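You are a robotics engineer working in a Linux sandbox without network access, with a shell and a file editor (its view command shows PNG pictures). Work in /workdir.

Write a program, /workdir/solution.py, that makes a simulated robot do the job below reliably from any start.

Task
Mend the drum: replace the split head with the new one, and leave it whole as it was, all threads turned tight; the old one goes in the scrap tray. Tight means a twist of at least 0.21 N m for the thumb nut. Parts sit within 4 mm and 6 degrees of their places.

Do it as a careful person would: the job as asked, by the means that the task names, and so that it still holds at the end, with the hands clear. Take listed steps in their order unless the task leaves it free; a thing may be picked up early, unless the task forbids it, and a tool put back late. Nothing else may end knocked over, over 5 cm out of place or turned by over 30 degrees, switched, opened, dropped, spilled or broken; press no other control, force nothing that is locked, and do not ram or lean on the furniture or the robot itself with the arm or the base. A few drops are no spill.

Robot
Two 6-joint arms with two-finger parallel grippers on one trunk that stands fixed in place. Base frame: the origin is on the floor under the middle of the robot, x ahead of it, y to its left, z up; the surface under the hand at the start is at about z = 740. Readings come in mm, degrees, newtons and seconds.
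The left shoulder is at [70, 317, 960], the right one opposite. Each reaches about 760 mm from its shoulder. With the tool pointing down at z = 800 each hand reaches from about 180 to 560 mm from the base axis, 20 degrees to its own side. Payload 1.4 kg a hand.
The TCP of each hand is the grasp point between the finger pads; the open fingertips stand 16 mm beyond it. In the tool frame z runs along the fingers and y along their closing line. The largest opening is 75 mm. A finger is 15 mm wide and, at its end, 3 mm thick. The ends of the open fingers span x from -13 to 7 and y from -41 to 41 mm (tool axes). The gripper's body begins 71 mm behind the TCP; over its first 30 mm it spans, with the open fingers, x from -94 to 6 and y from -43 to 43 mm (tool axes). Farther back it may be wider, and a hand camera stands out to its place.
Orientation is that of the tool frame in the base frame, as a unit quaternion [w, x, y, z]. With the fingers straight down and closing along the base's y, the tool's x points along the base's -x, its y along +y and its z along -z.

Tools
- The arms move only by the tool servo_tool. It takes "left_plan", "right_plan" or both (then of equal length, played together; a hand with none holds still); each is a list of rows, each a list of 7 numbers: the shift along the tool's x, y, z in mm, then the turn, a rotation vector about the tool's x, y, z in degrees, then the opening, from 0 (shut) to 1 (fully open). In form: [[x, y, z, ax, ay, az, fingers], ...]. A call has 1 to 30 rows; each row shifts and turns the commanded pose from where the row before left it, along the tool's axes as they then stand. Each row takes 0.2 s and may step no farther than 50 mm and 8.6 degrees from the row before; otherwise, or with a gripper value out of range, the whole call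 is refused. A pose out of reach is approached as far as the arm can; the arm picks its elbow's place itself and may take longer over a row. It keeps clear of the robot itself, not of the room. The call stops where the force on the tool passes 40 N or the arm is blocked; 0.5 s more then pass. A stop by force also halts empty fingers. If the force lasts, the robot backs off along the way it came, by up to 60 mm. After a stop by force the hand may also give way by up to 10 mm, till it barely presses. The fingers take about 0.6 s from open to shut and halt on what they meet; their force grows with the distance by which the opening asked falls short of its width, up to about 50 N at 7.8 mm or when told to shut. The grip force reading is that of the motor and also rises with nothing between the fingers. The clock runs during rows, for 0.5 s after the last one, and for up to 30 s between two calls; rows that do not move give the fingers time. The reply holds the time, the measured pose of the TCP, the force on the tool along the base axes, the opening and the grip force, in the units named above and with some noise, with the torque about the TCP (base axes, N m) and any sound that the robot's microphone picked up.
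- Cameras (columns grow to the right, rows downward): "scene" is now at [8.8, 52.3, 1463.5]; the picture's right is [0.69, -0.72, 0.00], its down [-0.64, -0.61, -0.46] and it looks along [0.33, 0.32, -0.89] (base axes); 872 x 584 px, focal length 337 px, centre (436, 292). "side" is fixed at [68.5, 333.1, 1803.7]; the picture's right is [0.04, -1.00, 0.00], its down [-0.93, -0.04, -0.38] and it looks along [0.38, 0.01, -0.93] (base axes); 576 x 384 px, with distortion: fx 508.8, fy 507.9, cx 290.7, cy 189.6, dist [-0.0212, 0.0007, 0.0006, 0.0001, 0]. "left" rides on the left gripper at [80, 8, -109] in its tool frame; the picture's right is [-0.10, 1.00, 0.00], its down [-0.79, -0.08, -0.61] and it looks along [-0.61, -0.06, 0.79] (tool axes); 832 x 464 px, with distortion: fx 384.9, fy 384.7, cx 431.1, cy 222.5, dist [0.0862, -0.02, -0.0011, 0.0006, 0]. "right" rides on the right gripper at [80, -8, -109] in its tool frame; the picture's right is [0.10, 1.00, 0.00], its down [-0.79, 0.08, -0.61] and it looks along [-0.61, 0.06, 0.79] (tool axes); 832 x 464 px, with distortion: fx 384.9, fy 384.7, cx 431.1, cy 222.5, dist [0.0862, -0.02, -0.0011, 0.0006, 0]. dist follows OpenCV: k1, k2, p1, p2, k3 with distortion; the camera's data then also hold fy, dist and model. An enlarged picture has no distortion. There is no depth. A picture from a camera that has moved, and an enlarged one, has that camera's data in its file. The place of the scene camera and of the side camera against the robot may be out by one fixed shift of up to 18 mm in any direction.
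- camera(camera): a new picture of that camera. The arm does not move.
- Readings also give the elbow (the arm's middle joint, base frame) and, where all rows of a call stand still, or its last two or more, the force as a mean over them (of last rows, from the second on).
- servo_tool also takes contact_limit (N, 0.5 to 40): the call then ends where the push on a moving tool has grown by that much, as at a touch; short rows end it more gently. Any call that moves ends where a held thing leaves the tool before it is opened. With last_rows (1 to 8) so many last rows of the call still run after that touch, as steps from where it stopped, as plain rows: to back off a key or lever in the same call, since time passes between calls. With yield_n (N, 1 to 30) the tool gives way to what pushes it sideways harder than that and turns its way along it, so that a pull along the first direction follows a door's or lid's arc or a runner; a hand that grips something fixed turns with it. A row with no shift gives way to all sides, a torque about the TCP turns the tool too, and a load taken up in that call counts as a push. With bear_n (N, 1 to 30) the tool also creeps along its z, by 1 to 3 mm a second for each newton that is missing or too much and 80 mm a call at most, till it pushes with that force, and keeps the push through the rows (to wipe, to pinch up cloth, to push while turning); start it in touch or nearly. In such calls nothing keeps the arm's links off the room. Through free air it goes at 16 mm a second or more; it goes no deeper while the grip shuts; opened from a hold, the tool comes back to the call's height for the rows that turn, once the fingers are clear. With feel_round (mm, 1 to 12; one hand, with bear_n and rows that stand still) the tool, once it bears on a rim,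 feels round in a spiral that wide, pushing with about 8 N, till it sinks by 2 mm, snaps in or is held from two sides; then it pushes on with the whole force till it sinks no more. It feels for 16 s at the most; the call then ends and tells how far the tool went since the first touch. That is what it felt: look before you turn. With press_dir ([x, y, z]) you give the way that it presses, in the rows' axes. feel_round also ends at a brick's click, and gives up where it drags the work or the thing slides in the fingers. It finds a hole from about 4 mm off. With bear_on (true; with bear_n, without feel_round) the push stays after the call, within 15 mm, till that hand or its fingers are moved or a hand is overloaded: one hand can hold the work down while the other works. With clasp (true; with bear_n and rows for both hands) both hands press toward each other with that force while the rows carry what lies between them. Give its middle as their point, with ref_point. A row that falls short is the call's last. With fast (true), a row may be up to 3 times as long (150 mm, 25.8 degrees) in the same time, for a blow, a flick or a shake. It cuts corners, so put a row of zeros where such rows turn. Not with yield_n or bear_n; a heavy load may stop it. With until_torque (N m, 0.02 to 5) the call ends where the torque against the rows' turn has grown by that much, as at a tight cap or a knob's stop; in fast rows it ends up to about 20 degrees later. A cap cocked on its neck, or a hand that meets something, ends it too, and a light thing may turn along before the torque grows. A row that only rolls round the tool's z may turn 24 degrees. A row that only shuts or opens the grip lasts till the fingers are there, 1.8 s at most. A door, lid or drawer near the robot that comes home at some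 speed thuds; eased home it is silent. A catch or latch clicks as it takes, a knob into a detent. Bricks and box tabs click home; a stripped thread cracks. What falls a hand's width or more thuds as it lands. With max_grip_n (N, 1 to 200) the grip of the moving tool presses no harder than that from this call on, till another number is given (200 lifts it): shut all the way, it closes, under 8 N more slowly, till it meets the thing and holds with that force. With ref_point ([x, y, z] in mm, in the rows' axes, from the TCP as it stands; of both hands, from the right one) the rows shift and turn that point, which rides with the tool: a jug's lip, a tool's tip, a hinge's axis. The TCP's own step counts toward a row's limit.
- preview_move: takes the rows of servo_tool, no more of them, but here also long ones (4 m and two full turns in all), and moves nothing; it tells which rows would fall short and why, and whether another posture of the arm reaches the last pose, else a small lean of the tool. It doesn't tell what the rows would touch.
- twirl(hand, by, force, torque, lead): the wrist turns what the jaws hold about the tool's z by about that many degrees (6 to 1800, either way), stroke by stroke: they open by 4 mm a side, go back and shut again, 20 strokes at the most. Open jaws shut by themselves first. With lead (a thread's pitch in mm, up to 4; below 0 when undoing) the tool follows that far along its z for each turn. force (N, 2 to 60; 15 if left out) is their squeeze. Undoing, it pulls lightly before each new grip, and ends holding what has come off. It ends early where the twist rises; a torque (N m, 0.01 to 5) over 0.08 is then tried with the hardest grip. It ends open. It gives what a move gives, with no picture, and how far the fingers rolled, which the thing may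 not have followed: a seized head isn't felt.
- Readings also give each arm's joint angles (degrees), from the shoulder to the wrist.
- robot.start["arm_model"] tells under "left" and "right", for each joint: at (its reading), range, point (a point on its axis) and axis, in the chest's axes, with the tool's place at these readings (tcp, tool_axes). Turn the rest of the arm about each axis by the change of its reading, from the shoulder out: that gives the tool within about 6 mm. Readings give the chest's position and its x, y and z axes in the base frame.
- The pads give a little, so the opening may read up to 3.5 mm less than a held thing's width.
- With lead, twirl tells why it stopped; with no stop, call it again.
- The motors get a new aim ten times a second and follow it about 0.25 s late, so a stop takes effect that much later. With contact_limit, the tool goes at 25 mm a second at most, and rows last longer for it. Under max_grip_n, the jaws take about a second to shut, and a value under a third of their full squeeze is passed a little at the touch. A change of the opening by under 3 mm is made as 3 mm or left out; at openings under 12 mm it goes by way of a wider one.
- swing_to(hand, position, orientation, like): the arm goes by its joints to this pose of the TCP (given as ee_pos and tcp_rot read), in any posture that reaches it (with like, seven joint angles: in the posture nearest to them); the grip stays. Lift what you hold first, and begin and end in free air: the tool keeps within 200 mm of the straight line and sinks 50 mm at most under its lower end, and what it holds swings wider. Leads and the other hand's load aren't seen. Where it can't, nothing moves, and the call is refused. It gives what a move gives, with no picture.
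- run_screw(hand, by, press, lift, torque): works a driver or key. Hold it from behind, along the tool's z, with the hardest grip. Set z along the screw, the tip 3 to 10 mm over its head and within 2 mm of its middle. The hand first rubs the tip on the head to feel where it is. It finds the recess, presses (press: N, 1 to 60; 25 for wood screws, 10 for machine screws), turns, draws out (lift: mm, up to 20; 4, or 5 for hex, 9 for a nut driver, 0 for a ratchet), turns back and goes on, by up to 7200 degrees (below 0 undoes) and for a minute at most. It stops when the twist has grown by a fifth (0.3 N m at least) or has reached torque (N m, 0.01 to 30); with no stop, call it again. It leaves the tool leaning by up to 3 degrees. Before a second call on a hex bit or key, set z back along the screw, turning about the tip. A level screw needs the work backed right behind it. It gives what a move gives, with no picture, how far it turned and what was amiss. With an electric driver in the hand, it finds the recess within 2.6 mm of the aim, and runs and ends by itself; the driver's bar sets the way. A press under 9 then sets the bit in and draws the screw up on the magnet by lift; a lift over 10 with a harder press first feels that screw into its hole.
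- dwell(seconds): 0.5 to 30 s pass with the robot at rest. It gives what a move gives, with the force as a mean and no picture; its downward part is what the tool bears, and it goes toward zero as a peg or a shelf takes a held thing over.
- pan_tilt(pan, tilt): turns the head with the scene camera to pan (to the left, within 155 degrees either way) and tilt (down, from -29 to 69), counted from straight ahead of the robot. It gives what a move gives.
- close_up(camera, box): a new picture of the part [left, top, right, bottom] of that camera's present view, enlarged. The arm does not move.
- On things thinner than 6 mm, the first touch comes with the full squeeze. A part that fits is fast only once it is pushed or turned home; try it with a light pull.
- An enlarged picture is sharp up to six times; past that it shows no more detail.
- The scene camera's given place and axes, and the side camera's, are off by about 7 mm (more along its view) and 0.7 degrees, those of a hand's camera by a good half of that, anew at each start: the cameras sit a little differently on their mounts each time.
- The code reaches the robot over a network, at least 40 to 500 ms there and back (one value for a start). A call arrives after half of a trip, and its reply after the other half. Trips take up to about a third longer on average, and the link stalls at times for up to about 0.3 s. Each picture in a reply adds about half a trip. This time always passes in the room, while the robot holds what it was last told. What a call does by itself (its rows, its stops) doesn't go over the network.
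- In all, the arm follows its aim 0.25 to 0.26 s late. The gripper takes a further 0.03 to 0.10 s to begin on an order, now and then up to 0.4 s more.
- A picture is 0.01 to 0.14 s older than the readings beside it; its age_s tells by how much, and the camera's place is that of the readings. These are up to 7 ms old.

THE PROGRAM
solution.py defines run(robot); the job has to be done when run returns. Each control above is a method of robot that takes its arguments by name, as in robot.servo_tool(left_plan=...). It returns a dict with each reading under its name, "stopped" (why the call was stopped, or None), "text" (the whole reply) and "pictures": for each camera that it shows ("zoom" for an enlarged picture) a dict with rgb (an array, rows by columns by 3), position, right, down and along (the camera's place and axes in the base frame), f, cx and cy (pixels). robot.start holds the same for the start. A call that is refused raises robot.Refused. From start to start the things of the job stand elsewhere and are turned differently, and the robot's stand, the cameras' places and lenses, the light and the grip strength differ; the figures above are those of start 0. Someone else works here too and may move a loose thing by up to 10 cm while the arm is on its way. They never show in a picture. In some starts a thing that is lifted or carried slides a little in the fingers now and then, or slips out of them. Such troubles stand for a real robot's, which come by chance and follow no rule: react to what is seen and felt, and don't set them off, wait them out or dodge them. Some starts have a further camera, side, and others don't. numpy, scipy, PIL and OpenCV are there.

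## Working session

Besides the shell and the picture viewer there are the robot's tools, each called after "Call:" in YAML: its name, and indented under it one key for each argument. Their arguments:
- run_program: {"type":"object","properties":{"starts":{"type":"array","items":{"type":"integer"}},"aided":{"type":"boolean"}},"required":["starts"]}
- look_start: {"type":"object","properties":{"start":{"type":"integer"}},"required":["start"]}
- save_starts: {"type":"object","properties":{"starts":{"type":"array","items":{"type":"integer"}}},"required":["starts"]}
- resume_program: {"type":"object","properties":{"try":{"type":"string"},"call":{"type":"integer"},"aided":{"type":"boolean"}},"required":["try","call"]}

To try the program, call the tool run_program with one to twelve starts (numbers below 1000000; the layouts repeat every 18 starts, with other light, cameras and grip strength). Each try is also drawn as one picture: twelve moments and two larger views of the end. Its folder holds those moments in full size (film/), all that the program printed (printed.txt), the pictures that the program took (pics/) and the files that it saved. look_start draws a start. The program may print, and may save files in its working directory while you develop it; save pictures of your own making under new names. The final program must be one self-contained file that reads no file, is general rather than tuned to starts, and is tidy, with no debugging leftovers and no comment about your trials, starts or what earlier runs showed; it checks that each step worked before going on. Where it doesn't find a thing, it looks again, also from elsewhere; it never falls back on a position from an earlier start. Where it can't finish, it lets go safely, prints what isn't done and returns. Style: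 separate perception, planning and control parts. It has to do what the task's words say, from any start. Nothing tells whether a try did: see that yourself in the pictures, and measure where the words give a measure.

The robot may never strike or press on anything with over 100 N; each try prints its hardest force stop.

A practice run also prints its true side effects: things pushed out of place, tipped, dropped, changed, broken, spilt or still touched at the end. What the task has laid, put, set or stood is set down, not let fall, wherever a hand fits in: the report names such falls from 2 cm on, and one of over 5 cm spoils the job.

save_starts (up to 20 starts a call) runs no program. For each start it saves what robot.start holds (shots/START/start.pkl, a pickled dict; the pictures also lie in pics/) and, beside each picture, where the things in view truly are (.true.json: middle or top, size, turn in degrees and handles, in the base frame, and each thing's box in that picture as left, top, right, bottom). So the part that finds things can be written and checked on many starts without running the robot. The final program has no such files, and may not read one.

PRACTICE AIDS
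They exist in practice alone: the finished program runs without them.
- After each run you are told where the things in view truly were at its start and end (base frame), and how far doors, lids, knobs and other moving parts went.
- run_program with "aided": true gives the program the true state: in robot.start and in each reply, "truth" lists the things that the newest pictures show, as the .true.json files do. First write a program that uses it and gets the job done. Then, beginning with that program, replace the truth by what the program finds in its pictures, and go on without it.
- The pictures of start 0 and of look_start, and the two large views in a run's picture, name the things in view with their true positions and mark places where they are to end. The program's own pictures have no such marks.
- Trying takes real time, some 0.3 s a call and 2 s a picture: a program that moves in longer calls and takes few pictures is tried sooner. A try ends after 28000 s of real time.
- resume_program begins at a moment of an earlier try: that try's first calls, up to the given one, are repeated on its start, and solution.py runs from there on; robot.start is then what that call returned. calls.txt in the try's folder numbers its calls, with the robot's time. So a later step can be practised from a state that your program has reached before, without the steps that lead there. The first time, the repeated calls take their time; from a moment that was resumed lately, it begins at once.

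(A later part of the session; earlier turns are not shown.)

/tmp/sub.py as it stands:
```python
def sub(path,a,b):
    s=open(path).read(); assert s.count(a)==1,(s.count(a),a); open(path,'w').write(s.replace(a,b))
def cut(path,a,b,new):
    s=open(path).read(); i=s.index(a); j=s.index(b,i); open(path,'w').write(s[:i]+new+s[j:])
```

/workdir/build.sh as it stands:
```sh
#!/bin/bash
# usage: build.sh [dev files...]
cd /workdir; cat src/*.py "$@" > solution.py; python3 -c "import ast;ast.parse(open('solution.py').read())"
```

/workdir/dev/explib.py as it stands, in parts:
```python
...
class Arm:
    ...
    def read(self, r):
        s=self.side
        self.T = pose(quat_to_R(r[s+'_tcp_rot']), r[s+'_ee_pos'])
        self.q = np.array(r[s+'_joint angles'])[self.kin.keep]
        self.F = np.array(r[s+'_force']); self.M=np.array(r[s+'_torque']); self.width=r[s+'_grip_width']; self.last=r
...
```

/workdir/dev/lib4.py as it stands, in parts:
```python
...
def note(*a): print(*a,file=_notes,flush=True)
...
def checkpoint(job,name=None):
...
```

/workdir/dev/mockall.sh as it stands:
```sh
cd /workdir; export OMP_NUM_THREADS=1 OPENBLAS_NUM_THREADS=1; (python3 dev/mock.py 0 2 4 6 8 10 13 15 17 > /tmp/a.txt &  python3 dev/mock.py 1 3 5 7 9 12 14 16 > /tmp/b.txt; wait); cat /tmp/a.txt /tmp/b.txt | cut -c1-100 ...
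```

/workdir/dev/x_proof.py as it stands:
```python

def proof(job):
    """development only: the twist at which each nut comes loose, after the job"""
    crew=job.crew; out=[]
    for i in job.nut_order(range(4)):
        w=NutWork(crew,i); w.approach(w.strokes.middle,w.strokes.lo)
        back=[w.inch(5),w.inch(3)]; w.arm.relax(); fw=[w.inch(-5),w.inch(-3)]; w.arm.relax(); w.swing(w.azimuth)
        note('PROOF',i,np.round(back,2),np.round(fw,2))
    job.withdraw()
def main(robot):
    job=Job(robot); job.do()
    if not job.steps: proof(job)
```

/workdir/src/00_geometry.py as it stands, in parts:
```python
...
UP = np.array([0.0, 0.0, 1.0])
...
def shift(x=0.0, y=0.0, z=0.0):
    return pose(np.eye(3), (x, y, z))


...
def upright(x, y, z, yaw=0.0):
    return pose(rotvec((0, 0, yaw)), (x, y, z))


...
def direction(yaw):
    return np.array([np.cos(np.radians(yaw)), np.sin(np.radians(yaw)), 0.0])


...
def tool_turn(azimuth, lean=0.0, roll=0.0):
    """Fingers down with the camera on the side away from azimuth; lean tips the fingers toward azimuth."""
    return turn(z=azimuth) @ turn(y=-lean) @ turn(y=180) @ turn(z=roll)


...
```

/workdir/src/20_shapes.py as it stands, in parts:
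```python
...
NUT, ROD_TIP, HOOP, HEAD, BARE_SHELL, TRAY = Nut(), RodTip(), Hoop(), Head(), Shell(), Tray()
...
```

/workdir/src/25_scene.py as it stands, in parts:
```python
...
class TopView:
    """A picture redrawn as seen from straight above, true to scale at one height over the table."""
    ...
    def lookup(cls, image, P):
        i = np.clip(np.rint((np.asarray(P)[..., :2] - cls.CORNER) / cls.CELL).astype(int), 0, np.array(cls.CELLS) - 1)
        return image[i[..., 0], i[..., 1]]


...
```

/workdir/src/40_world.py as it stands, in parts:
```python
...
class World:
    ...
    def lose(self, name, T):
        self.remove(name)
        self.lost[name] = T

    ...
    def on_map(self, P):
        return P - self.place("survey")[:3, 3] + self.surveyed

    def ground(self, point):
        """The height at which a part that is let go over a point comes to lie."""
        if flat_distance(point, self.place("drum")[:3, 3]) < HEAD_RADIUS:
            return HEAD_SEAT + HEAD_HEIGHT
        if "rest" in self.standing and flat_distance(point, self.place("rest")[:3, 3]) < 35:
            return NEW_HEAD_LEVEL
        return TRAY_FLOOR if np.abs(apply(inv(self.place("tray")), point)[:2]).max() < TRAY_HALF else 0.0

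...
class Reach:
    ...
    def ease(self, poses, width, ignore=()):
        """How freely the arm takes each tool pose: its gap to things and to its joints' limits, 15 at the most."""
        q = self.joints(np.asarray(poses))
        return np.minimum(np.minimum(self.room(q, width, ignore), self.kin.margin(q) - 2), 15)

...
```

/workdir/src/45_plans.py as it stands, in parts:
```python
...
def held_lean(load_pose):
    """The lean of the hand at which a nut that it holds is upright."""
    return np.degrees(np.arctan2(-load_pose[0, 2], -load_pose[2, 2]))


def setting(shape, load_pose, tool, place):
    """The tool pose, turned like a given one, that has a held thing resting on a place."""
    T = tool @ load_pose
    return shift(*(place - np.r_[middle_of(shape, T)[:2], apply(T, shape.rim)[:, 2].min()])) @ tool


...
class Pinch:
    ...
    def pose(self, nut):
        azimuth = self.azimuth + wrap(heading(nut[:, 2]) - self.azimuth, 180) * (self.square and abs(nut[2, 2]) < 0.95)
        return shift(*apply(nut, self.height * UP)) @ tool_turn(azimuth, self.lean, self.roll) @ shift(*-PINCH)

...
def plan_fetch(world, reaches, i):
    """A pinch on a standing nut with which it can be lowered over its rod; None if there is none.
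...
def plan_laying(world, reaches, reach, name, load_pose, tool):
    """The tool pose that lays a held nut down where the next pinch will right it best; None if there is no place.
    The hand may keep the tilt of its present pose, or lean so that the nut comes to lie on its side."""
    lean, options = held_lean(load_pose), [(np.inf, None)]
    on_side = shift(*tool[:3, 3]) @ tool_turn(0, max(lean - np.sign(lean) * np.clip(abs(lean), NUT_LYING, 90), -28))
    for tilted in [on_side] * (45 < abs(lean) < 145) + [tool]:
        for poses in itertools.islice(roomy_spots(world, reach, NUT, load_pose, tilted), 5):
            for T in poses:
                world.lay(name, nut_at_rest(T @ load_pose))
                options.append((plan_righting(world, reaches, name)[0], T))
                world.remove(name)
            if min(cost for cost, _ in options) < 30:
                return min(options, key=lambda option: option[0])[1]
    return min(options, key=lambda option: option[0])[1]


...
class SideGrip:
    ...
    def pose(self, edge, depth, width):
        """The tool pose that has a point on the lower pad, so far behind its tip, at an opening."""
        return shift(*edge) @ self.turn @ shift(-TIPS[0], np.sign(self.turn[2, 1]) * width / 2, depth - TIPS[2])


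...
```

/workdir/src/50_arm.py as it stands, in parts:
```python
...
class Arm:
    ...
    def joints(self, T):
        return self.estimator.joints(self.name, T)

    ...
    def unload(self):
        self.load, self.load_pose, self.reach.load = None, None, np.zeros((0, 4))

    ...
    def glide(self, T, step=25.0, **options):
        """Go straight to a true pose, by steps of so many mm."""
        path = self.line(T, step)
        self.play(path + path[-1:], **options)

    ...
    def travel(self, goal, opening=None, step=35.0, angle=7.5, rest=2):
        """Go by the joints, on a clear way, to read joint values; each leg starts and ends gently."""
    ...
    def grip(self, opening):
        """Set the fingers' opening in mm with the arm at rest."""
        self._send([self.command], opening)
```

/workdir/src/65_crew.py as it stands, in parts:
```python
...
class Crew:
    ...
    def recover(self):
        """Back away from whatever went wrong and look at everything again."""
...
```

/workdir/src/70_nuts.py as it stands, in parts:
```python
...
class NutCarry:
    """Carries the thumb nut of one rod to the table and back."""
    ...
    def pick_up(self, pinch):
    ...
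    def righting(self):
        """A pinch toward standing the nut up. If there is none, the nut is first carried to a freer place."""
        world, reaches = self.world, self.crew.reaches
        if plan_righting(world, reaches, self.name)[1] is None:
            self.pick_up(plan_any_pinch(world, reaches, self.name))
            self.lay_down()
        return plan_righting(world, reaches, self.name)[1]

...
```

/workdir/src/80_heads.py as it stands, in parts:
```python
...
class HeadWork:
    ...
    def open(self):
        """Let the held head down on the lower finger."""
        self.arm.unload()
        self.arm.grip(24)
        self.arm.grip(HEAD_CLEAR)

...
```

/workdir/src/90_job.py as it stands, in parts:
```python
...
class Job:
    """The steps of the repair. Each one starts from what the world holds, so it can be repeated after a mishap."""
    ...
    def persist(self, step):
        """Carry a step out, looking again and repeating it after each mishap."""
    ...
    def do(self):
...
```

```bash
cd /workdir && python3 - <<'EOF'
exec(open('/tmp/sub.py').read())
sub('src/45_plans.py','for tilted in [on_side] * (45 < abs(lean) < 145) + [tool]:','for tilted in (on_side, tool) if 45 < abs(lean) < 145 else (tool,):')
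EOF
grep -n "\] \* (\|\] \* [a-z]" src/*.py | grep -v DBG | cut -c1-170
export OMP_NUM_THREADS=1 OPENBLAS_NUM_THREADS=1; rm -f /tmp/mc_*; (timeout 1500 python3 dev/mc_nut.py 12 0 2 4 6 8 10 13 15 17 > /tmp/a.txt 2>&1 & timeout 1500 python3 dev/mc_nut.py 12 1 3 5 7 9 12 14 16 > /tmp/b.txt 2>&1; wait); cat /tmp/a.txt /tmp/b.txt | cut -c1-400
```

```text
src/10_edges.py:46:                cv2.circle(self.blocked, (int(u), int(v)), int(self.f[0] * radius / centre[2]), 1, -1)
src/10_edges.py:50:        half = np.clip(self.f[0] * radius / max(centre[2], 1), self.h / 11, self.h / 2 - 1)
src/10_edges.py:68:        line = px[:, None] + steps[None, :, None] * normal[:, None]
src/10_edges.py:109:    side = None if dark is None else dark[0] * out + dark[1] * UP
src/10_edges.py:117:        rows.append(edge_rows(a + ((np.arange(n) + 0.5) / n)[:, None] * (b - a), unit(b - a), dark))
src/10_edges.py:131:            facing = [n[0] * away + n[1] * (eye[2] - z) > 0 for n in normals[i:i + 2]]
src/10_edges.py:134:        cos = (r0 - n[1] * (eye[2] - z0) / n[0]) / max(np.hypot(*eye[:2]), 1e-6)
src/10_edges.py:147:    b = (P[:, :2] * d[:, :2]).sum(1) / a
src/40_world.py:105:        out += [("fitted hoop", middle, HEAD_RADIUS, HOOP_SEAT + HOOP_HEIGHT)] * hoop_on
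src/40_world.py:108:            out += [("lug", foot, 10, 46), (f"rod {i}", foot, 4, ROD_TOP)] + [("fitted hoop", foot, 13, NUT_SEAT)] * hoop_on
src/45_plans.py:402:            options += [(cost + more, reach.side, grip, spot)] * (spot is not None)
src/50_arm.py:172:        commands = [self.command] * (2 if opening < self.opening else int(opening > self.opening))
src/50_arm.py:230:        self.play(path[1:] + [goal] * rest, opening, free=True)
src/50_arm.py:244:            goals = [self.tool @ shift(z=-30), shift(z=30) @ self.tool] * bool(self.tool[2, 3] < TABLE + 200)
src/60_eyes.py:43:        return others + [(drum_shape(world.fitted), back @ world.place("drum"))] * (name != "drum")
src/80_heads.py:13:            roll = 90 if crew.arm.load_pose[1, 2] * tool_turn(0, 90, 90)[2, 1] > 0 else -90
0: s1 lFAIL([610. 235.] gap 17 the third nut is out of reach) l2 u2 s2 l2 l2 u2 s1 l2 l2 u2
2: s3 l2 l2 u2 s2 l2 l2 u3 s1 l2 l2 u2
4: s1 l2 l2 u3 s1 l2 l2 u3 s1 l2 l2 u3
6: s1 l2 l3 u2 s1 l3 l2 u3 s1 l2 l3 u2
8: s1 l1 l2 u3 s1 l2 l3 u2 s1 l2 l2 u2
10: s1 l2 l1 u3 s1 l2 l2 u3 s1 l1 l2 u4
13: s1 l2 l2 u2 s1 l2 l2 u3 s1 l3 l2 u2
15: s1 l2 l2 u3 s1 l2 l2 u3 s1 l2 l2 u4
17: s1 l2 l2 u2 s1 l3 l2 u3 s1 l2 l3 u2
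1: s1 l2 l2 u2 s1 l2 l2 u2 s1 l2 l2 u2
3: s2 l3 l2 u2 s1 l2 l2 u2 s1 l3 l2 u2
5: s1 l2 l2 u4 s1 l1 l2 u3 s1 l2 l2 u3
7: s1 l2 l3 u3 s1 l3 l3 u4 s1 l3 l3 u4
9: s1 l2 l3 u2 s1 l3 l2 u2 s1 l2 l2 u3
12: s1 l2 l3 u4 s1 l2 l3 u3 s1 l2 l3 u2
14: s1 l2 l2 u3 s1 l3 l3 u3 s1 l2 l2 u5
16: s1 l2 l3 u3 s1 l2 l2 u4 s1 l2 l2 u4
```

```bash
cd /workdir && ls dev; cat dev/x_jam.py | head -30; tail -22 dev/lib4.py; grep -h "CHECKPOINT 6" runs/033_start*/notes.txt
```

```text
calls.py
ck.py
cmd.py
creep.py
devlib.py
e1.py
e10.py
e11.py
e12.py
e2.py
e3.py
e4.py
e5.py
e6.py
e7.py
e8.py
e9.py
explib.py
explib2.py
h1.py
helix.py
kin.py
lib3.py
lib4.py
lint.py
maps.pkl
mc_any.py
mc_nut.py
mock.py
mockall.sh
model0.py
mont.py
off.py
p1.py
p2.py
p3.py
p4.py
p5.py
p6.py
pic.py
pics.py
r1.py
s1.py
s2.py
s3.py
s4.py
sweeps.py
t1.py
t2.py
t3.py
t4.py
t5.py
t6.py
t7.py
t8.py
t9.py
t_swing.py
tight.py
tools.py
track.py
vis.py
x_jam.py
x_proof.py
x_provoke.py
x_release.py
x_resume.py
x_tip.py
x_torque.py
x_torque2.py
def main(robot):
    job=restore(robot,'/workdir/runs/027_start216/ck_7.pkl'); job.do(); proof(job)
            if isinstance(o,Picture): return (_copyreg._reconstructor,(type(o),object,None),{k:v for k,v in o.__dict__.items() if k not in ('rgb','tone','blocked')})
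            if type(o).__module__==Crew.__module__ and not isinstance(o,type): return (_copyreg._reconstructor,(type(o),object,None),{k:({a:b for a,b in v.items() if a!='pictures'} if k=='reply' else v) for k,v in o.__dict__.items()})
            return NotImplemented
    with open(f'ck_{name}.pkl','wb') as f: P(f).dump((Logged.count,job.crew,job.tightened,len(job.steps)))
    note('CHECKPOINT',name,Logged.count,job.steps[0][0],'t',Logged.time,'real %.0f'%(_time.time()-job.crew.robot.t0))
def restore(robot,path):
    class U(_pickle.Unpickler):
        def persistent_load(self,i): return robot if i=='robot' else globals()[i[2:]]
    Logged.count,crew,tight,left=U(open(path,'rb')).load()
    global Crew
    C=Crew; Crew=lambda r: crew
    try: job=Job(robot)
    finally: Crew=C
    job.tightened=tight if isinstance(tight,list) else [0]*4; left+=isinstance(tight,set); job.steps=job.steps[len(job.steps)-left:]
    return job
def run(robot):
    robot=Logged(robot)
    try: main(robot)
    except BaseException:
        note(_tb.format_exc()); raise
    finally: _pickle.dump(LOG,open('log.pkl','wb')); note('END t',Logged.time,'real %.0f cpu %.0f'%(_time.time()-robot.t0,_time.process_time()),{k:(a,round(b)) for k,(a,b) in SPENT.items()})
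def main(robot): Job(robot).do()
CHECKPOINT 6 553 put the thumb nuts back t 1188.8 real 1512
CHECKPOINT 6 548 put the thumb nuts back t 999.0 real 1365
CHECKPOINT 6 545 put the thumb nuts back t 984.8 real 1350
CHECKPOINT 6 530 put the thumb nuts back t 952.8 real 1269
CHECKPOINT 6 532 put the thumb nuts back t 1050.9 real 1394
CHECKPOINT 6 573 put the thumb nuts back t 1047.7 real 1402
CHECKPOINT 6 473 put the thumb nuts back t 835.2 real 1091
CHECKPOINT 6 623 put the thumb nuts back t 1239.2 real 1644
CHECKPOINT 6 609 put the thumb nuts back t 1218.1 real 1777
CHECKPOINT 6 526 put the thumb nuts back t 994.1 real 1328
CHECKPOINT 6 518 put the thumb nuts back t 944.2 real 1292
CHECKPOINT 6 516 put the thumb nuts back t 1008.9 real 1318
```

```bash
cd /workdir && cat > dev/x_topple.py <<'EOF'
def topple(job,i,rng):
    """development only: leaves a nut toppled, to practise the recovery"""
    crew,W=job.crew,job.world; c=NutCarry(crew,i); p0=W.pose(c.name)[:3,3]
    c.pick_up(plan_fetch(W,crew.reaches,i) or c.righting()); arm=crew.arm
    for _ in range(400):
        p=p0+rng.uniform(0,70)*direction(rng.uniform(0,360))
        T=setting(NUT,arm.load_pose,tool_turn(rng.uniform(0,360),held_lean(arm.load_pose)+rng.choice([-22,22,35])),p+rng.uniform(3,8)*UP)
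        if TopView.lookup(W.table,W.on_map(p))>70 and arm.reach.ease(np.array([T,shift(z=40)@T]),60,['table']).min()>9 and W.ground(p)==0: break
    arm.travel(arm.joints(shift(z=25)@T)); arm.glide(T,5); arm.unload(); arm.grip(55); arm.glide(shift(z=40)@T,10)
    W.lose(c.name,upright(*p0,0)); note('TOPPLED',i,p)
    crew.recover()
def main(robot):
    job=Job(robot); rng=np.random.default_rng(int(abs(robot.start['right_ee_pos'][0])*10))
    rest=job.steps[6:]; job.steps=job.steps[:6]+rest
    while len(job.steps)>4:
        checkpoint(job); job.persist(job.steps[0][1]); del job.steps[0]
    for i in rng.permutation(4)[:2]: topple(job,int(i),rng)
    job.do()
    if not job.steps: proof(job)
EOF
bash build.sh dev/lib4.py dev/x_proof.py dev/x_topple.py; bash dev/mockall.sh | cut -c1-200
```

```text
0 t 1639 cpu 15 llllrlllllllllllllllll 
2 t 2146 cpu 19 lllrrrlllrrllllllrrlll 
4 t 1828 cpu 26 llrrllllrrrllrrllrrllr 
6 t 1802 cpu 32 rrrlrlrrrllrrrrrrllrrr 
8 t 1871 cpu 25 lllrlllllrrllllllrrlll 
10 t 1856 cpu 29 lllrllrllllllrrllllllr 
13 t 1873 cpu 24 lllrlllllrrllllllrrlll 
15 t 1863 cpu 24 lllrlllllrrllllllrrlll 
17 t 1687 cpu 23 rrrlrllrrrrrrllrrrrrrl 
1 t 1869 cpu 26 lllrlllllrrllllllrrlll 
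3 t 1887 cpu 27 lllrlllllrrllllllrrlll 
5 t 1723 cpu 26 rrllllrrlllrrllrrllrrl 
7 t 1866 cpu 28 lllrlllllrrllllllrrlll 
9 t 1895 cpu 21 lllrlllllrrllllllrrlll 
12 t 1874 cpu 28 lllrlllllrrllllllrrlll 
14 t 1889 cpu 26 lllrrllllrrllllllrrlll 
16 t 1869 cpu 20 lllrrllllrrllllllrrlll 
```

Call:
run_program:
  starts: [100,101,102,103,104,105,106,107,108,109,110,111]
  aided: true

```text
start 100: the program ran to its end; ended at 3341 s after 1545 calls; force stops 0; side effects: none; picture: runs/034_start100/film.png
truly, at the start (base frame, mm): new head middle [698.0, 212.0, 779.0], turned -156.0 degrees; drum hoop middle [417.0, 7.0, 821.0], turned -135.0 degrees; thumb nut middle [417.0, -92.0, 831.0], turned -135.0 degrees; thumb nut middle [516.0, 7.0, 831.0], turned -135.0 degrees; thumb nut middle [417.0, 106.0, 831.0], turned -135.0 degrees; thumb nut middle [318.0, 7.0, 831.0], turned -135.0 degrees; split head middle [417.0, 7.0, 809.0], turned -135.0 degrees; scrap tray top [242.0, -243.0, 744.0], turned -150.0 degrees; small drum shell middle [417.0, 7.0, 783.0], turned -135.0 degrees; scrap tray middle [242.0, -243.0, 755.0], turned -150.0 degrees
truly, at the end (base frame, mm): new head middle [425.0, 8.0, 809.0], turned 161.0 degrees; drum hoop middle [426.0, 9.0, 821.0], turned -146.0 degrees; thumb nut middle [405.0, -90.0, 830.0], turned -3.0 degrees; thumb nut middle [521.0, -11.0, 830.0], turned 57.0 degrees; thumb nut middle [442.0, 105.0, 830.0], turned 99.0 degrees; thumb nut middle [326.0, 26.0, 830.0], turned -141.0 degrees; split head middle [236.0, -270.0, 752.0], turned -172.0 degrees; scrap tray top [242.0, -243.0, 744.0], turned -150.0 degrees; scrap tray middle [242.0, -243.0, 755.0], turned -150.0 degrees
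Trying again: the first nut is not seen where it was
The drum is mended.

start 101: the program ran to its end; ended at 2161 s after 1061 calls; force stops 0; side effects: none; picture: runs/034_start101/film.png
truly, at the start (base frame, mm): new head middle [694.0, 165.0, 779.0], turned -107.0 degrees; drum hoop middle [417.0, 7.0, 821.0], turned -135.0 degrees; thumb nut middle [417.0, -92.0, 831.0], turned -135.0 degrees; thumb nut middle [516.0, 7.0, 831.0], turned -135.0 degrees; thumb nut middle [417.0, 106.0, 831.0], turned -135.0 degrees; thumb nut middle [318.0, 7.0, 831.0], turned -135.0 degrees; split head middle [417.0, 7.0, 809.0], turned -135.0 degrees; scrap tray top [313.0, -302.0, 744.0], turned -128.0 degrees; small drum shell middle [417.0, 7.0, 783.0], turned -135.0 degrees; scrap tray middle [313.0, -302.0, 755.0], turned -128.0 degrees
truly, at the end (base frame, mm): new head middle [418.0, 6.0, 809.0], turned -151.0 degrees; drum hoop middle [419.0, 5.0, 821.0], turned -137.0 degrees; thumb nut middle [420.0, -532.0, 752.0], turned -12.0 degrees; thumb nut middle [516.0, 3.0, 831.0], turned -68.0 degrees; thumb nut middle [421.0, 106.0, 831.0], turned 164.0 degrees; thumb nut middle [318.0, 11.0, 831.0], turned -55.0 degrees; split head middle [306.0, -317.0, 752.0], turned -158.0 degrees; scrap tray top [313.0, -302.0, 744.0], turned -128.0 degrees; scrap tray middle [313.0, -302.0, 755.0], turned -128.0 degrees
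Trying again: the fingers did not get round what they should grip
Trying again: the fingers did not get round what they should grip
Trying again: the fingers did not get round what they should grip
Trying again: the fingers did not get round what they should grip
Trying again: the fingers did not get round what they should grip
Trying again: the fingers did not get round what they should grip
Trying again: the fingers did not get round what they should grip
Stopped because the fingers did not get round what they should grip. Not done: put the thumb nuts back, tighten the thumb nuts, leave the drum in its place, check the drum.

start 102: the program ran to its end; ended at 1634 s after 792 calls; force stops 0; side effects: none; picture: runs/034_start102/film.png
truly, at the start (base frame, mm): new head middle [703.0, 87.0, 779.0], turned -151.0 degrees; drum hoop middle [417.0, 7.0, 821.0], turned -135.0 degrees; thumb nut middle [417.0, -92.0, 831.0], turned -135.0 degrees; thumb nut middle [516.0, 7.0, 831.0], turned -135.0 degrees; thumb nut middle [417.0, 106.0, 831.0], turned -135.0 degrees; thumb nut middle [318.0, 7.0, 831.0], turned -135.0 degrees; split head middle [417.0, 7.0, 809.0], turned -135.0 degrees; scrap tray top [247.0, -248.0, 744.0], turned -139.0 degrees; scrap tray middle [247.0, -248.0, 755.0], turned -139.0 degrees; small drum shell middle [417.0, 7.0, 783.0], turned -135.0 degrees; leaflet middle [592.0, -331.0, 873.0], turned -134.0 degrees
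truly, at the end (base frame, mm): new head middle [421.0, 10.0, 809.0], turned -174.0 degrees; drum hoop middle [423.0, 10.0, 821.0], turned -131.0 degrees; thumb nut middle [458.0, -177.0, 758.0], turned -122.0 degrees; thumb nut middle [553.0, 75.0, 758.0], turned -158.0 degrees; thumb nut middle [413.0, 110.0, 831.0], turned 179.0 degrees; thumb nut middle [305.0, -112.0, 758.0], turned 142.0 degrees; split head middle [241.0, -265.0, 752.0], turned -178.0 degrees; scrap tray top [247.0, -248.0, 744.0], turned -139.0 degrees; scrap tray middle [247.0, -248.0, 755.0], turned -139.0 degrees; small drum shell middle [421.0, 11.0, 783.0], turned -131.0 degrees; leaflet middle [592.0, -331.0, 873.0], turned -134.0 degrees
Trying again: stopped in row 4 (left hand): the held thing left the tool; the commanded pose is now the measured one
Trying again: the second nut is not seen where it was
Trying again: a pose is beyond the right arm's reach
Trying again: a pose is beyond the right arm's reach
Trying again: a pose is beyond the right arm's reach
Trying again: a pose is beyond the right arm's reach
Trying again: a pose is beyond the right arm's reach
Trying again: a pose is beyond the right arm's reach
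While withdrawing: a pose is beyond the right arm's reach
While withdrawing: a pose is beyond the right arm's reach
While withdrawing: a pose is beyond the right arm's reach
Stopped because a pose is beyond the right arm's reach. Not done: put the thumb nuts back, tighten the thumb nuts, leave the drum in its place, check the drum.

start 103: the program ran to its end; ended at 3033 s after 1504 calls; force stops 0; side effects: none; picture: runs/034_start103/film.png
truly, at the start (base frame, mm): new head middle [722.0, 194.0, 779.0], turned -140.0 degrees; drum hoop middle [417.0, 7.0, 821.0], turned -135.0 degrees; thumb nut middle [417.0, -92.0, 831.0], turned -135.0 degrees; thumb nut middle [516.0, 7.0, 831.0], turned -135.0 degrees; thumb nut middle [417.0, 106.0, 831.0], turned -135.0 degrees; thumb nut middle [318.0, 7.0, 831.0], turned -135.0 degrees; split head middle [417.0, 7.0, 809.0], turned -135.0 degrees; scrap tray top [225.0, -284.0, 744.0], turned -132.0 degrees; small drum shell middle [417.0, 7.0, 783.0], turned -135.0 degrees; scrap tray middle [225.0, -284.0, 755.0], turned -132.0 degrees; leaflet middle [708.0, -251.0, 873.0], turned -131.0 degrees
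truly, at the end (base frame, mm): new head middle [424.0, 12.0, 809.0], turned -163.0 degrees; drum hoop middle [423.0, 13.0, 821.0], turned -142.0 degrees; thumb nut middle [413.0, -86.0, 830.0], turned -36.0 degrees; thumb nut middle [523.0, 1.0, 830.0], turned 180.0 degrees; thumb nut middle [436.0, 111.0, 830.0], turned -17.0 degrees; thumb nut middle [326.0, 24.0, 830.0], turned 126.0 degrees; split head middle [226.0, -317.0, 752.0], turned -179.0 degrees; scrap tray top [225.0, -284.0, 744.0], turned -132.0 degrees; scrap tray middle [225.0, -284.0, 755.0], turned -132.0 degrees
Trying again: the fingers did not get round what they should grip
Trying again: the fingers did not get round what they should grip
The drum is mended.

start 104: the program ran to its end; ended at 3727 s after 1729 calls; force stops 0; side effects: none; picture: runs/034_start104/film.png
truly, at the start (base frame, mm): new head middle [648.0, 163.0, 779.0], turned -116.0 degrees; drum hoop middle [417.0, 7.0, 821.0], turned -135.0 degrees; thumb nut middle [417.0, -92.0, 831.0], turned -135.0 degrees; thumb nut middle [516.0, 7.0, 831.0], turned -135.0 degrees; thumb nut middle [417.0, 106.0, 831.0], turned -135.0 degrees; thumb nut middle [318.0, 7.0, 831.0], turned -135.0 degrees; split head middle [417.0, 7.0, 809.0], turned -135.0 degrees; scrap tray top [327.0, -246.0, 744.0], turned -127.0 degrees; small drum shell middle [417.0, 7.0, 783.0], turned -135.0 degrees; scrap tray middle [327.0, -246.0, 755.0], turned -127.0 degrees
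truly, at the end (base frame, mm): new head middle [426.0, 9.0, 809.0], turned -126.0 degrees; drum hoop middle [427.0, 10.0, 821.0], turned -143.0 degrees; thumb nut middle [412.0, -90.0, 830.0], turned -12.0 degrees; thumb nut middle [523.0, -5.0, 830.0], turned 49.0 degrees; thumb nut middle [438.0, 106.0, 830.0], turned -92.0 degrees; thumb nut middle [327.0, 22.0, 830.0], turned 168.0 degrees; split head middle [322.0, -274.0, 752.0], turned -171.0 degrees; scrap tray top [327.0, -246.0, 744.0], turned -127.0 degrees
Trying again: stopped in row 7 (left hand): the held thing left the tool; the commanded pose is now the measured one
Trying again: the second nut is not seen where it was
Trying again: the fourth nut cannot be brought to its rod
Trying again: the third nut is not seen where it was
Trying again: the third nut is not seen where it was
Trying again: the third nut is not seen where it was
The drum is mended.

start 105: the program crashed; ended at 1207 s after 552 calls; force stops 0; side effects: none; picture: runs/034_start105/film.png
truly, at the start (base frame, mm): new head middle [669.0, 97.0, 779.0], turned -127.0 degrees; drum hoop middle [417.0, 7.0, 821.0], turned -135.0 degrees; thumb nut middle [417.0, -92.0, 831.0], turned -135.0 degrees; thumb nut middle [516.0, 7.0, 831.0], turned -135.0 degrees; thumb nut middle [417.0, 106.0, 831.0], turned -135.0 degrees; thumb nut middle [318.0, 7.0, 831.0], turned -135.0 degrees; split head middle [417.0, 7.0, 809.0], turned -135.0 degrees; scrap tray top [249.0, -262.0, 744.0], turned -125.0 degrees; scrap tray middle [249.0, -262.0, 755.0], turned -125.0 degrees; small drum shell middle [417.0, 7.0, 783.0], turned -135.0 degrees
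truly, at the end (base frame, mm): new head middle [669.0, 97.0, 779.0], turned -127.0 degrees; drum hoop middle [411.0, -5.0, 823.0], turned -152.0 degrees; thumb nut middle [496.0, -152.0, 758.0], turned -145.0 degrees; thumb nut middle [525.0, 109.0, 758.0], turned -146.0 degrees; thumb nut middle [476.0, 169.0, 758.0], turned -125.0 degrees; thumb nut middle [345.0, -115.0, 758.0], turned 136.0 degrees; split head middle [417.0, 4.0, 809.0], turned -138.0 degrees; scrap tray top [249.0, -262.0, 744.0], turned -125.0 degrees; scrap tray middle [249.0, -262.0, 755.0], turned -125.0 degrees
Trying again: stopped in row 17 (left hand): the held thing left the tool; the commanded pose is now the measured one
Trying again: the hoop is not seen where it was
Trying again: no arm can take the hoop
Trying again: no arm can take the hoop
Trying again: no arm can take the hoop
Trying again: no arm can take the hoop
Trying again: no arm can take the hoop
Traceback (most recent call last):
  File "solution.py", line 3331, in run
    try: main(robot)
         ~~~~^^^^^^^
  File "solution.py", line 3363, in main
    checkpoint(job); job.persist(job.steps[0][1]); del job.steps[0]
                     ~~~~~~~~~~~^^^^^^^^^^^^^^^^^
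  File "solution.py", line 3214, in persist
    raise Unfinished(trouble)
<run_path>.Unfinished: no arm can take the hoop

start 106: the program ran to its end; ended at 2004 s after 935 calls; force stops 0; side effects: none; picture: runs/034_start106/film.png
truly, at the start (base frame, mm): new head middle [711.0, 149.0, 779.0], turned -158.0 degrees; drum hoop middle [417.0, 7.0, 821.0], turned -135.0 degrees; thumb nut middle [417.0, -92.0, 831.0], turned -135.0 degrees; thumb nut middle [516.0, 7.0, 831.0], turned -135.0 degrees; thumb nut middle [417.0, 106.0, 831.0], turned -135.0 degrees; thumb nut middle [318.0, 7.0, 831.0], turned -135.0 degrees; split head middle [417.0, 7.0, 809.0], turned -135.0 degrees; scrap tray top [313.0, -261.0, 744.0], turned -133.0 degrees; scrap tray middle [313.0, -261.0, 755.0], turned -133.0 degrees; small drum shell middle [417.0, 7.0, 783.0], turned -135.0 degrees; leaflet middle [668.0, -307.0, 873.0], turned -133.0 degrees
truly, at the end (base frame, mm): new head middle [423.0, 8.0, 809.0], turned -174.0 degrees; drum hoop middle [421.0, 8.0, 821.0], turned -136.0 degrees; thumb nut middle [520.0, -138.0, 758.0], turned -69.0 degrees; thumb nut middle [522.0, 5.0, 831.0], turned -49.0 degrees; thumb nut middle [362.0, -101.0, 758.0], turned 142.0 degrees; thumb nut middle [314.0, -14.0, 758.0], turned 72.0 degrees; split head middle [314.0, -231.0, 752.0], turned -115.0 degrees; scrap tray top [313.0, -261.0, 744.0], turned -133.0 degrees; scrap tray middle [313.0, -261.0, 755.0], turned -133.0 degrees
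Trying again: the old head is not between the fingers
Trying again: the second nut is not seen where it was
Trying again: the second nut is not seen where it was
Trying again: the second nut is not seen where it was
Trying again: the second nut is not seen where it was
Trying again: the second nut is not seen where it was
Trying again: the second nut is not seen where it was
Trying again: the second nut is not seen where it was
Stopped because the second nut is not seen where it was. Not done: put the thumb nuts back, tighten the thumb nuts, leave the drum in its place, check the drum.

start 107: the program ran to its end; ended at 2575 s after 1369 calls; force stops 0; side effects: none; picture: runs/034_start107/film.png
truly, at the start (base frame, mm): new head middle [685.0, 51.0, 779.0], turned -103.0 degrees; drum hoop middle [382.0, -99.0, 821.0], turned -135.0 degrees; thumb nut middle [382.0, -198.0, 831.0], turned -135.0 degrees; thumb nut middle [481.0, -99.0, 831.0], turned -135.0 degrees; thumb nut middle [382.0, 0.0, 831.0], turned -135.0 degrees; thumb nut middle [283.0, -99.0, 831.0], turned -135.0 degrees; split head middle [382.0, -99.0, 809.0], turned -135.0 degrees; scrap tray top [230.0, -413.0, 744.0], turned -140.0 degrees; small drum shell middle [382.0, -99.0, 783.0], turned -135.0 degrees; scrap tray middle [230.0, -413.0, 755.0], turned -140.0 degrees; leaflet middle [689.0, -321.0, 873.0], turned -136.0 degrees
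truly, at the end (base frame, mm): new head middle [368.0, -90.0, 809.0], turned -147.0 degrees; drum hoop middle [368.0, -91.0, 821.0], turned -142.0 degrees; thumb nut middle [356.0, -188.0, 830.0], turned 152.0 degrees; thumb nut middle [467.0, -102.0, 830.0], turned -132.0 degrees; thumb nut middle [381.0, 9.0, 830.0], turned 178.0 degrees; thumb nut middle [270.0, -77.0, 830.0], turned -73.0 degrees; split head middle [247.0, -420.0, 752.0], turned 136.0 degrees; scrap tray top [230.0, -413.0, 744.0], turned -140.0 degrees; scrap tray middle [230.0, -413.0, 755.0], turned -140.0 degrees
Trying again: the fingers did not get round what they should grip
The drum is mended.

start 108: the program ran to its end; ended at 1309 s after 790 calls; force stops 0; side effects: none; picture: runs/034_start108/film.png
truly, at the start (base frame, mm): new head middle [545.0, 660.0, 779.0], turned -63.0 degrees; drum hoop middle [390.0, 350.0, 821.0], turned -90.0 degrees; thumb nut middle [460.0, 280.0, 831.0], turned -90.0 degrees; thumb nut middle [460.0, 420.0, 831.0], turned -90.0 degrees; thumb nut middle [320.0, 420.0, 831.0], turned -90.0 degrees; thumb nut middle [320.0, 280.0, 831.0], turned -90.0 degrees; split head middle [390.0, 350.0, 809.0], turned -90.0 degrees; scrap tray top [451.0, 56.0, 744.0], turned -92.0 degrees; small drum shell middle [390.0, 350.0, 783.0], turned -90.0 degrees; scrap tray middle [451.0, 56.0, 755.0], turned -92.0 degrees
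truly, at the end (base frame, mm): new head middle [391.0, 355.0, 809.0], turned -82.0 degrees; drum hoop middle [390.0, 356.0, 821.0], turned -91.0 degrees; thumb nut middle [438.0, 225.0, 758.0], turned -128.0 degrees; thumb nut middle [462.0, 423.0, 831.0], turned -78.0 degrees; thumb nut middle [322.0, 427.0, 831.0], turned -2.0 degrees; thumb nut middle [434.0, 189.0, 752.0], turned 36.0 degrees; split head middle [470.0, 81.0, 752.0], turned -110.0 degrees; scrap tray top [451.0, 56.0, 744.0], turned -92.0 degrees; small drum shell middle [390.0, 355.0, 783.0], turned -91.0 degrees
Trying again: the third nut is not seen where it was
Trying again: the third nut is out of reach
Trying again: the third nut is out of reach
Trying again: the third nut is out of reach
Trying again: the third nut is out of reach
Trying again: the third nut is out of reach
Trying again: the third nut is out of reach
Stopped because the third nut is out of reach. Not done: put the thumb nuts back, tighten the thumb nuts, leave the drum in its place, check the drum.

start 109: the program ran to its end; ended at 1761 s after 935 calls; force stops 0; side effects: none; picture: runs/034_start109/film.png
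truly, at the start (base frame, mm): new head middle [609.0, 120.0, 779.0], turned -131.0 degrees; drum hoop middle [417.0, 7.0, 821.0], turned -135.0 degrees; thumb nut middle [417.0, -92.0, 831.0], turned -135.0 degrees; thumb nut middle [516.0, 7.0, 831.0], turned -135.0 degrees; thumb nut middle [417.0, 106.0, 831.0], turned -135.0 degrees; thumb nut middle [318.0, 7.0, 831.0], turned -135.0 degrees; split head middle [417.0, 7.0, 809.0], turned -135.0 degrees; scrap tray top [258.0, -286.0, 744.0], turned -137.0 degrees; scrap tray middle [258.0, -286.0, 755.0], turned -137.0 degrees; small drum shell middle [417.0, 7.0, 783.0], turned -135.0 degrees
truly, at the end (base frame, mm): new head middle [420.0, 6.0, 809.0], turned -159.0 degrees; drum hoop middle [418.0, 6.0, 821.0], turned -133.0 degrees; thumb nut middle [504.0, -151.0, 758.0], turned -93.0 degrees; thumb nut middle [519.0, 9.0, 831.0], turned -138.0 degrees; thumb nut middle [417.0, 106.0, 831.0], turned -171.0 degrees; thumb nut middle [195.0, -142.0, 752.0], turned -119.0 degrees; split head middle [248.0, -313.0, 752.0], turned -171.0 degrees; scrap tray top [258.0, -286.0, 744.0], turned -137.0 degrees; scrap tray middle [258.0, -286.0, 755.0], turned -137.0 degrees
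Trying again: the third nut is out of reach
Trying again: the third nut is out of reach
Trying again: the third nut is out of reach
Trying again: the third nut is out of reach
Trying again: the third nut is out of reach
Trying again: the third nut is out of reach
Trying again: the third nut is out of reach
Stopped because the third nut is out of reach. Not done: put the thumb nuts back, tighten the thumb nuts, leave the drum in its place, check the drum.

start 110: the program ran to its end; ended at 2732 s after 1561 calls; force stops 0; side effects: none; picture: runs/034_start110/film.png
truly, at the start (base frame, mm): new head middle [409.0, 398.0, 779.0], turned -10.0 degrees; drum hoop middle [488.0, 64.0, 821.0], turned -45.0 degrees; thumb nut middle [587.0, 64.0, 831.0], turned -45.0 degrees; thumb nut middle [488.0, 163.0, 831.0], turned -45.0 degrees; thumb nut middle [389.0, 64.0, 831.0], turned -45.0 degrees; thumb nut middle [488.0, -35.0, 831.0], turned -45.0 degrees; split head middle [488.0, 64.0, 809.0], turned -45.0 degrees; scrap tray top [739.0, -88.0, 744.0], turned -42.0 degrees; head rest middle [409.0, 398.0, 762.0], turned -10.0 degrees; small drum shell middle [488.0, 64.0, 783.0], turned -45.0 degrees
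truly, at the end (base frame, mm): new head middle [494.0, 67.0, 809.0], turned -45.0 degrees; drum hoop middle [495.0, 66.0, 821.0], turned -52.0 degrees; thumb nut middle [592.0, 56.0, 830.0], turned -82.0 degrees; thumb nut middle [506.0, 166.0, 830.0], turned 25.0 degrees; thumb nut middle [396.0, 80.0, 830.0], turned -167.0 degrees; thumb nut middle [482.0, -30.0, 830.0], turned -124.0 degrees; split head middle [766.0, -80.0, 752.0], turned -10.0 degrees; scrap tray top [739.0, -88.0, 744.0], turned -42.0 degrees; head rest middle [409.0, 398.0, 762.0], turned -10.0 degrees; harmonica middle [-201.0, -739.0, 860.0], turned 125.0 degrees
The drum is mended.

start 111: the program ran to its end; ended at 1437 s after 801 calls; force stops 0; side effects: none; picture: runs/034_start111/film.png
truly, at the start (base frame, mm): new head middle [689.0, 92.0, 779.0], turned -117.0 degrees; drum hoop middle [417.0, 7.0, 821.0], turned -135.0 degrees; thumb nut middle [417.0, -92.0, 831.0], turned -135.0 degrees; thumb nut middle [516.0, 7.0, 831.0], turned -135.0 degrees; thumb nut middle [417.0, 106.0, 831.0], turned -135.0 degrees; thumb nut middle [318.0, 7.0, 831.0], turned -135.0 degrees; split head middle [417.0, 7.0, 809.0], turned -135.0 degrees; scrap tray top [243.0, -276.0, 744.0], turned -144.0 degrees; small drum shell middle [417.0, 7.0, 783.0], turned -135.0 degrees; scrap tray middle [243.0, -276.0, 755.0], turned -144.0 degrees
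truly, at the end (base frame, mm): new head middle [435.0, -14.0, 809.0], turned -143.0 degrees; drum hoop middle [436.0, -15.0, 821.0], turned -140.0 degrees; thumb nut middle [426.0, -112.0, 831.0], turned 131.0 degrees; thumb nut middle [517.0, 73.0, 752.0], turned -117.0 degrees; thumb nut middle [334.0, -110.0, 758.0], turned 137.0 degrees; thumb nut middle [288.0, -53.0, 758.0], turned -174.0 degrees; split head middle [233.0, -305.0, 752.0], turned -178.0 degrees; scrap tray top [243.0, -276.0, 744.0], turned -144.0 degrees; scrap tray middle [243.0, -276.0, 755.0], turned -144.0 degrees
Trying again: the fourth nut is out of reach
Trying again: the fourth nut is out of reach
Trying again: the fourth nut is out of reach
Trying again: the fourth nut is out of reach
Trying again: the fourth nut is out of reach
Trying again: the fourth nut is out of reach
Trying again: the fourth nut is out of reach
Stopped because the fourth nut is out of reach. Not done: put the thumb nuts back, tighten the thumb nuts, leave the drum in its place, check the drum.
```

```bash
cd /workdir && f() { grep -v "route\|travel\|core\|look drum\|look tray\|stroke\|twist\|look old\|look new\|nut s 0.4" runs/034_start$1/notes.txt | sed -n "/$2/,\$p" | cut -c1-${4:-175} | head -$3; }; f 102 TOPPLED 75 | grep -v "settle miss" | tail -42
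```

```text
 held first nut # 648 sup 0.55 n 80 moved [ 0.9  0.1 -0.  -0.4  0.   0. ] tilt 178.7 w 12.5 est [537.  197.9 790.5] true [534, 196, 791] -4 179
  lay [565.92 222.85] -260 lean -135 tilt 107
   anchor moved [-0.01 -0.08  0.25 -0.63  0.06 -0.16]
 held first nut # 652 sup 0.64 n 80 moved [ 0.4 -0.2 -0.9  0.5  0.4 -0. ] tilt 107.1 w 12.5 est [567.8 212.3 780.4] true [565, 208, 782] -170 106
   lower 6 miss [-1.26  1.8  -2.42] F [-3.6 -0.3  2.4]
   lower 10 miss [ 0.22  1.47 -2.92] F [-4.5 -0.4  3.9]
 fallen first nut # 658 sup 0.85 n 138 sur 3 est [565.5 219.5 750.5] tilt 72 toward -80 true [562, 217, 752] -167 72
PICK first nut left 100 9 30.700000000000003 True 0 tilt 72
 fallen first nut # 661 sup 0.65 n 101 sur 0 est [564.  218.8 752.1] tilt 73 toward -80 true [562, 217, 752] -167 72
 held first nut # 665 sup 0.65 n 48 moved [ 0.3 -0.   0.2  0.1 -0.3  0. ] tilt 73.2 w 27.8 est [563.8 221.2 785.9] true [561, 217, 785] -167 73
  lay [541.99 221.62] -80 lean -64 tilt 72
   anchor moved [-0.13  0.37 -0.82  0.5   0.08 -0.08]
 held first nut # 668 sup 0.58 n 48 moved [-0.1  0.   0.1  0.2 -0.1  0. ] tilt 72.1 w 27.8 est [543.  210.3 769.9] true [540, 209, 769] 13 72
   lower 6 miss [-0.12 -0.53 -0.37] F [0.8 0.3 4.2]
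 fallen first nut # 673 sup 0.53 n 101 sur 0 est [544.  210.1 750.8] tilt 73 toward 100 true [540, 208, 752] 12 72
PICK first nut left 100 -42 30.700000000000003 True 0 tilt 73
 fallen first nut # 677 sup 0.86 n 134 sur 0 est [542.8 211.7 750.1] tilt 72 toward 100 true [540, 208, 752] 12 72
 held first nut # 685 sup 0.81 n 102 moved [ 1.   0.  -0.8 -1.   0.2  0. ] tilt 72.0 w 27.8 est [543.3 212.4 785.7] true [541, 209, 785] 13 72
 held first nut # 692 sup 0.77 n 101 moved [ 0.1 -0.  -0.1 -0.2 -0.   0. ] tilt 0.3 w 27.8 est [417.9 111.2 867.2] true [415, 109, 867] -139 0
   tip 692 sup 0.55 n 102 [-0.13  0.28 -0.01]
INSERT 0 [0. 0. 0.] landing [-0.44  0.89 -7.43] miss [-0.18  0.75 -8.09] F [ 0.6 -0.7  5.8]
 held first nut # 695 sup 0.69 n 104 moved [ 0.1 -0.  -0.   0.1  0.3 -0. ] tilt 0.3 w 27.8 est [417.5 110.2 836.3] true [415, 108, 837] -139 0
NUT 0 left 0 -133 77 t 1454.4
PICK second nut right 38 45 8.0 True 0 tilt 180
 fallen second nut # 766 sup 0.35 n 146 sur 2 est [ 303.4 -111.3  758.5] tilt 178 toward 24 true [305, -112, 758] 142 180
 fallen second nut # 768 sup 0.00 n 0 sur 0 est [ 302.7 -110.   763.9] tilt 180 toward 51 true [305, -112, 758] 142 180
MISHAP # 768 confirm < pick_up < fetch < fit_nuts | the second nut is not seen where it was
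   # 771 servo_tool ["right hand out of reach, approached as far as the arm can: row 5 (row 5: the arm would meet the robot's body; short by 6.0 mm and 0.0 degrees)"]
MISHAP # 771 _send < play < glide < back_off < recover | a pose is beyond the right arm's reach
   # 774 servo_tool ["right hand out of reach, approached as far as the arm can: row 1 (row 1: the arm would meet the robot's body; short by 8.0 mm and 0.0 degrees)"]
MISHAP # 774 _send < play < glide < back_off < recover | a pose is beyond the right arm's reach
   # 777 servo_tool ["right hand out of reach, approached as far as the arm can: row 1 (row 1: the arm would meet the robot's body; short by 8.0 mm and 0.0 degrees)"]
MISHAP # 777 _send < play < glide < back_off < recover | a pose is beyond the right arm's reach
   # 780 servo_tool ["right hand out of reach, approached as far as the arm can: row 1 (row 1: the arm would meet the robot's body; short by 7.0 mm and 0.0 degrees)"]
MISHAP # 780 _send < play < glide < back_off < recover | a pose is beyond the right arm's reach
   # 783 servo_tool ["right hand out of reach, approached as far as the arm can: row 1 (row 1: the arm would meet the robot's body; short by 8.0 mm and 0.0 degrees)"]
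MISHAP # 783 _send < play < glide < back_off < recover | a pose is beyond the right arm's reach
   # 786 servo_tool ["right hand out of reach, approached as far as the arm can: row 1 (row 1: the arm would meet the robot's body; short by 9.0 mm and 0.0 degrees)"]
MISHAP # 786 _send < play < glide < back_off < recover | a pose is beyond the right arm's reach
   # 788 servo_tool ["right hand out of reach, approached as far as the arm can: row 1 (row 1: the arm would meet the robot's body; short by 9.0 mm and 0.0 degrees)"]
   # 790 servo_tool ["right hand out of reach, approached as far as the arm can: row 1 (row 1: the arm would meet the robot's body; short by 9.0 mm and 0.0 degrees)"]
   # 792 servo_tool ["right hand out of reach, approached as far as the arm can: row 1 (row 1: the arm would meet the robot's body; short by 7.0 mm and 0.0 degrees)"]
```

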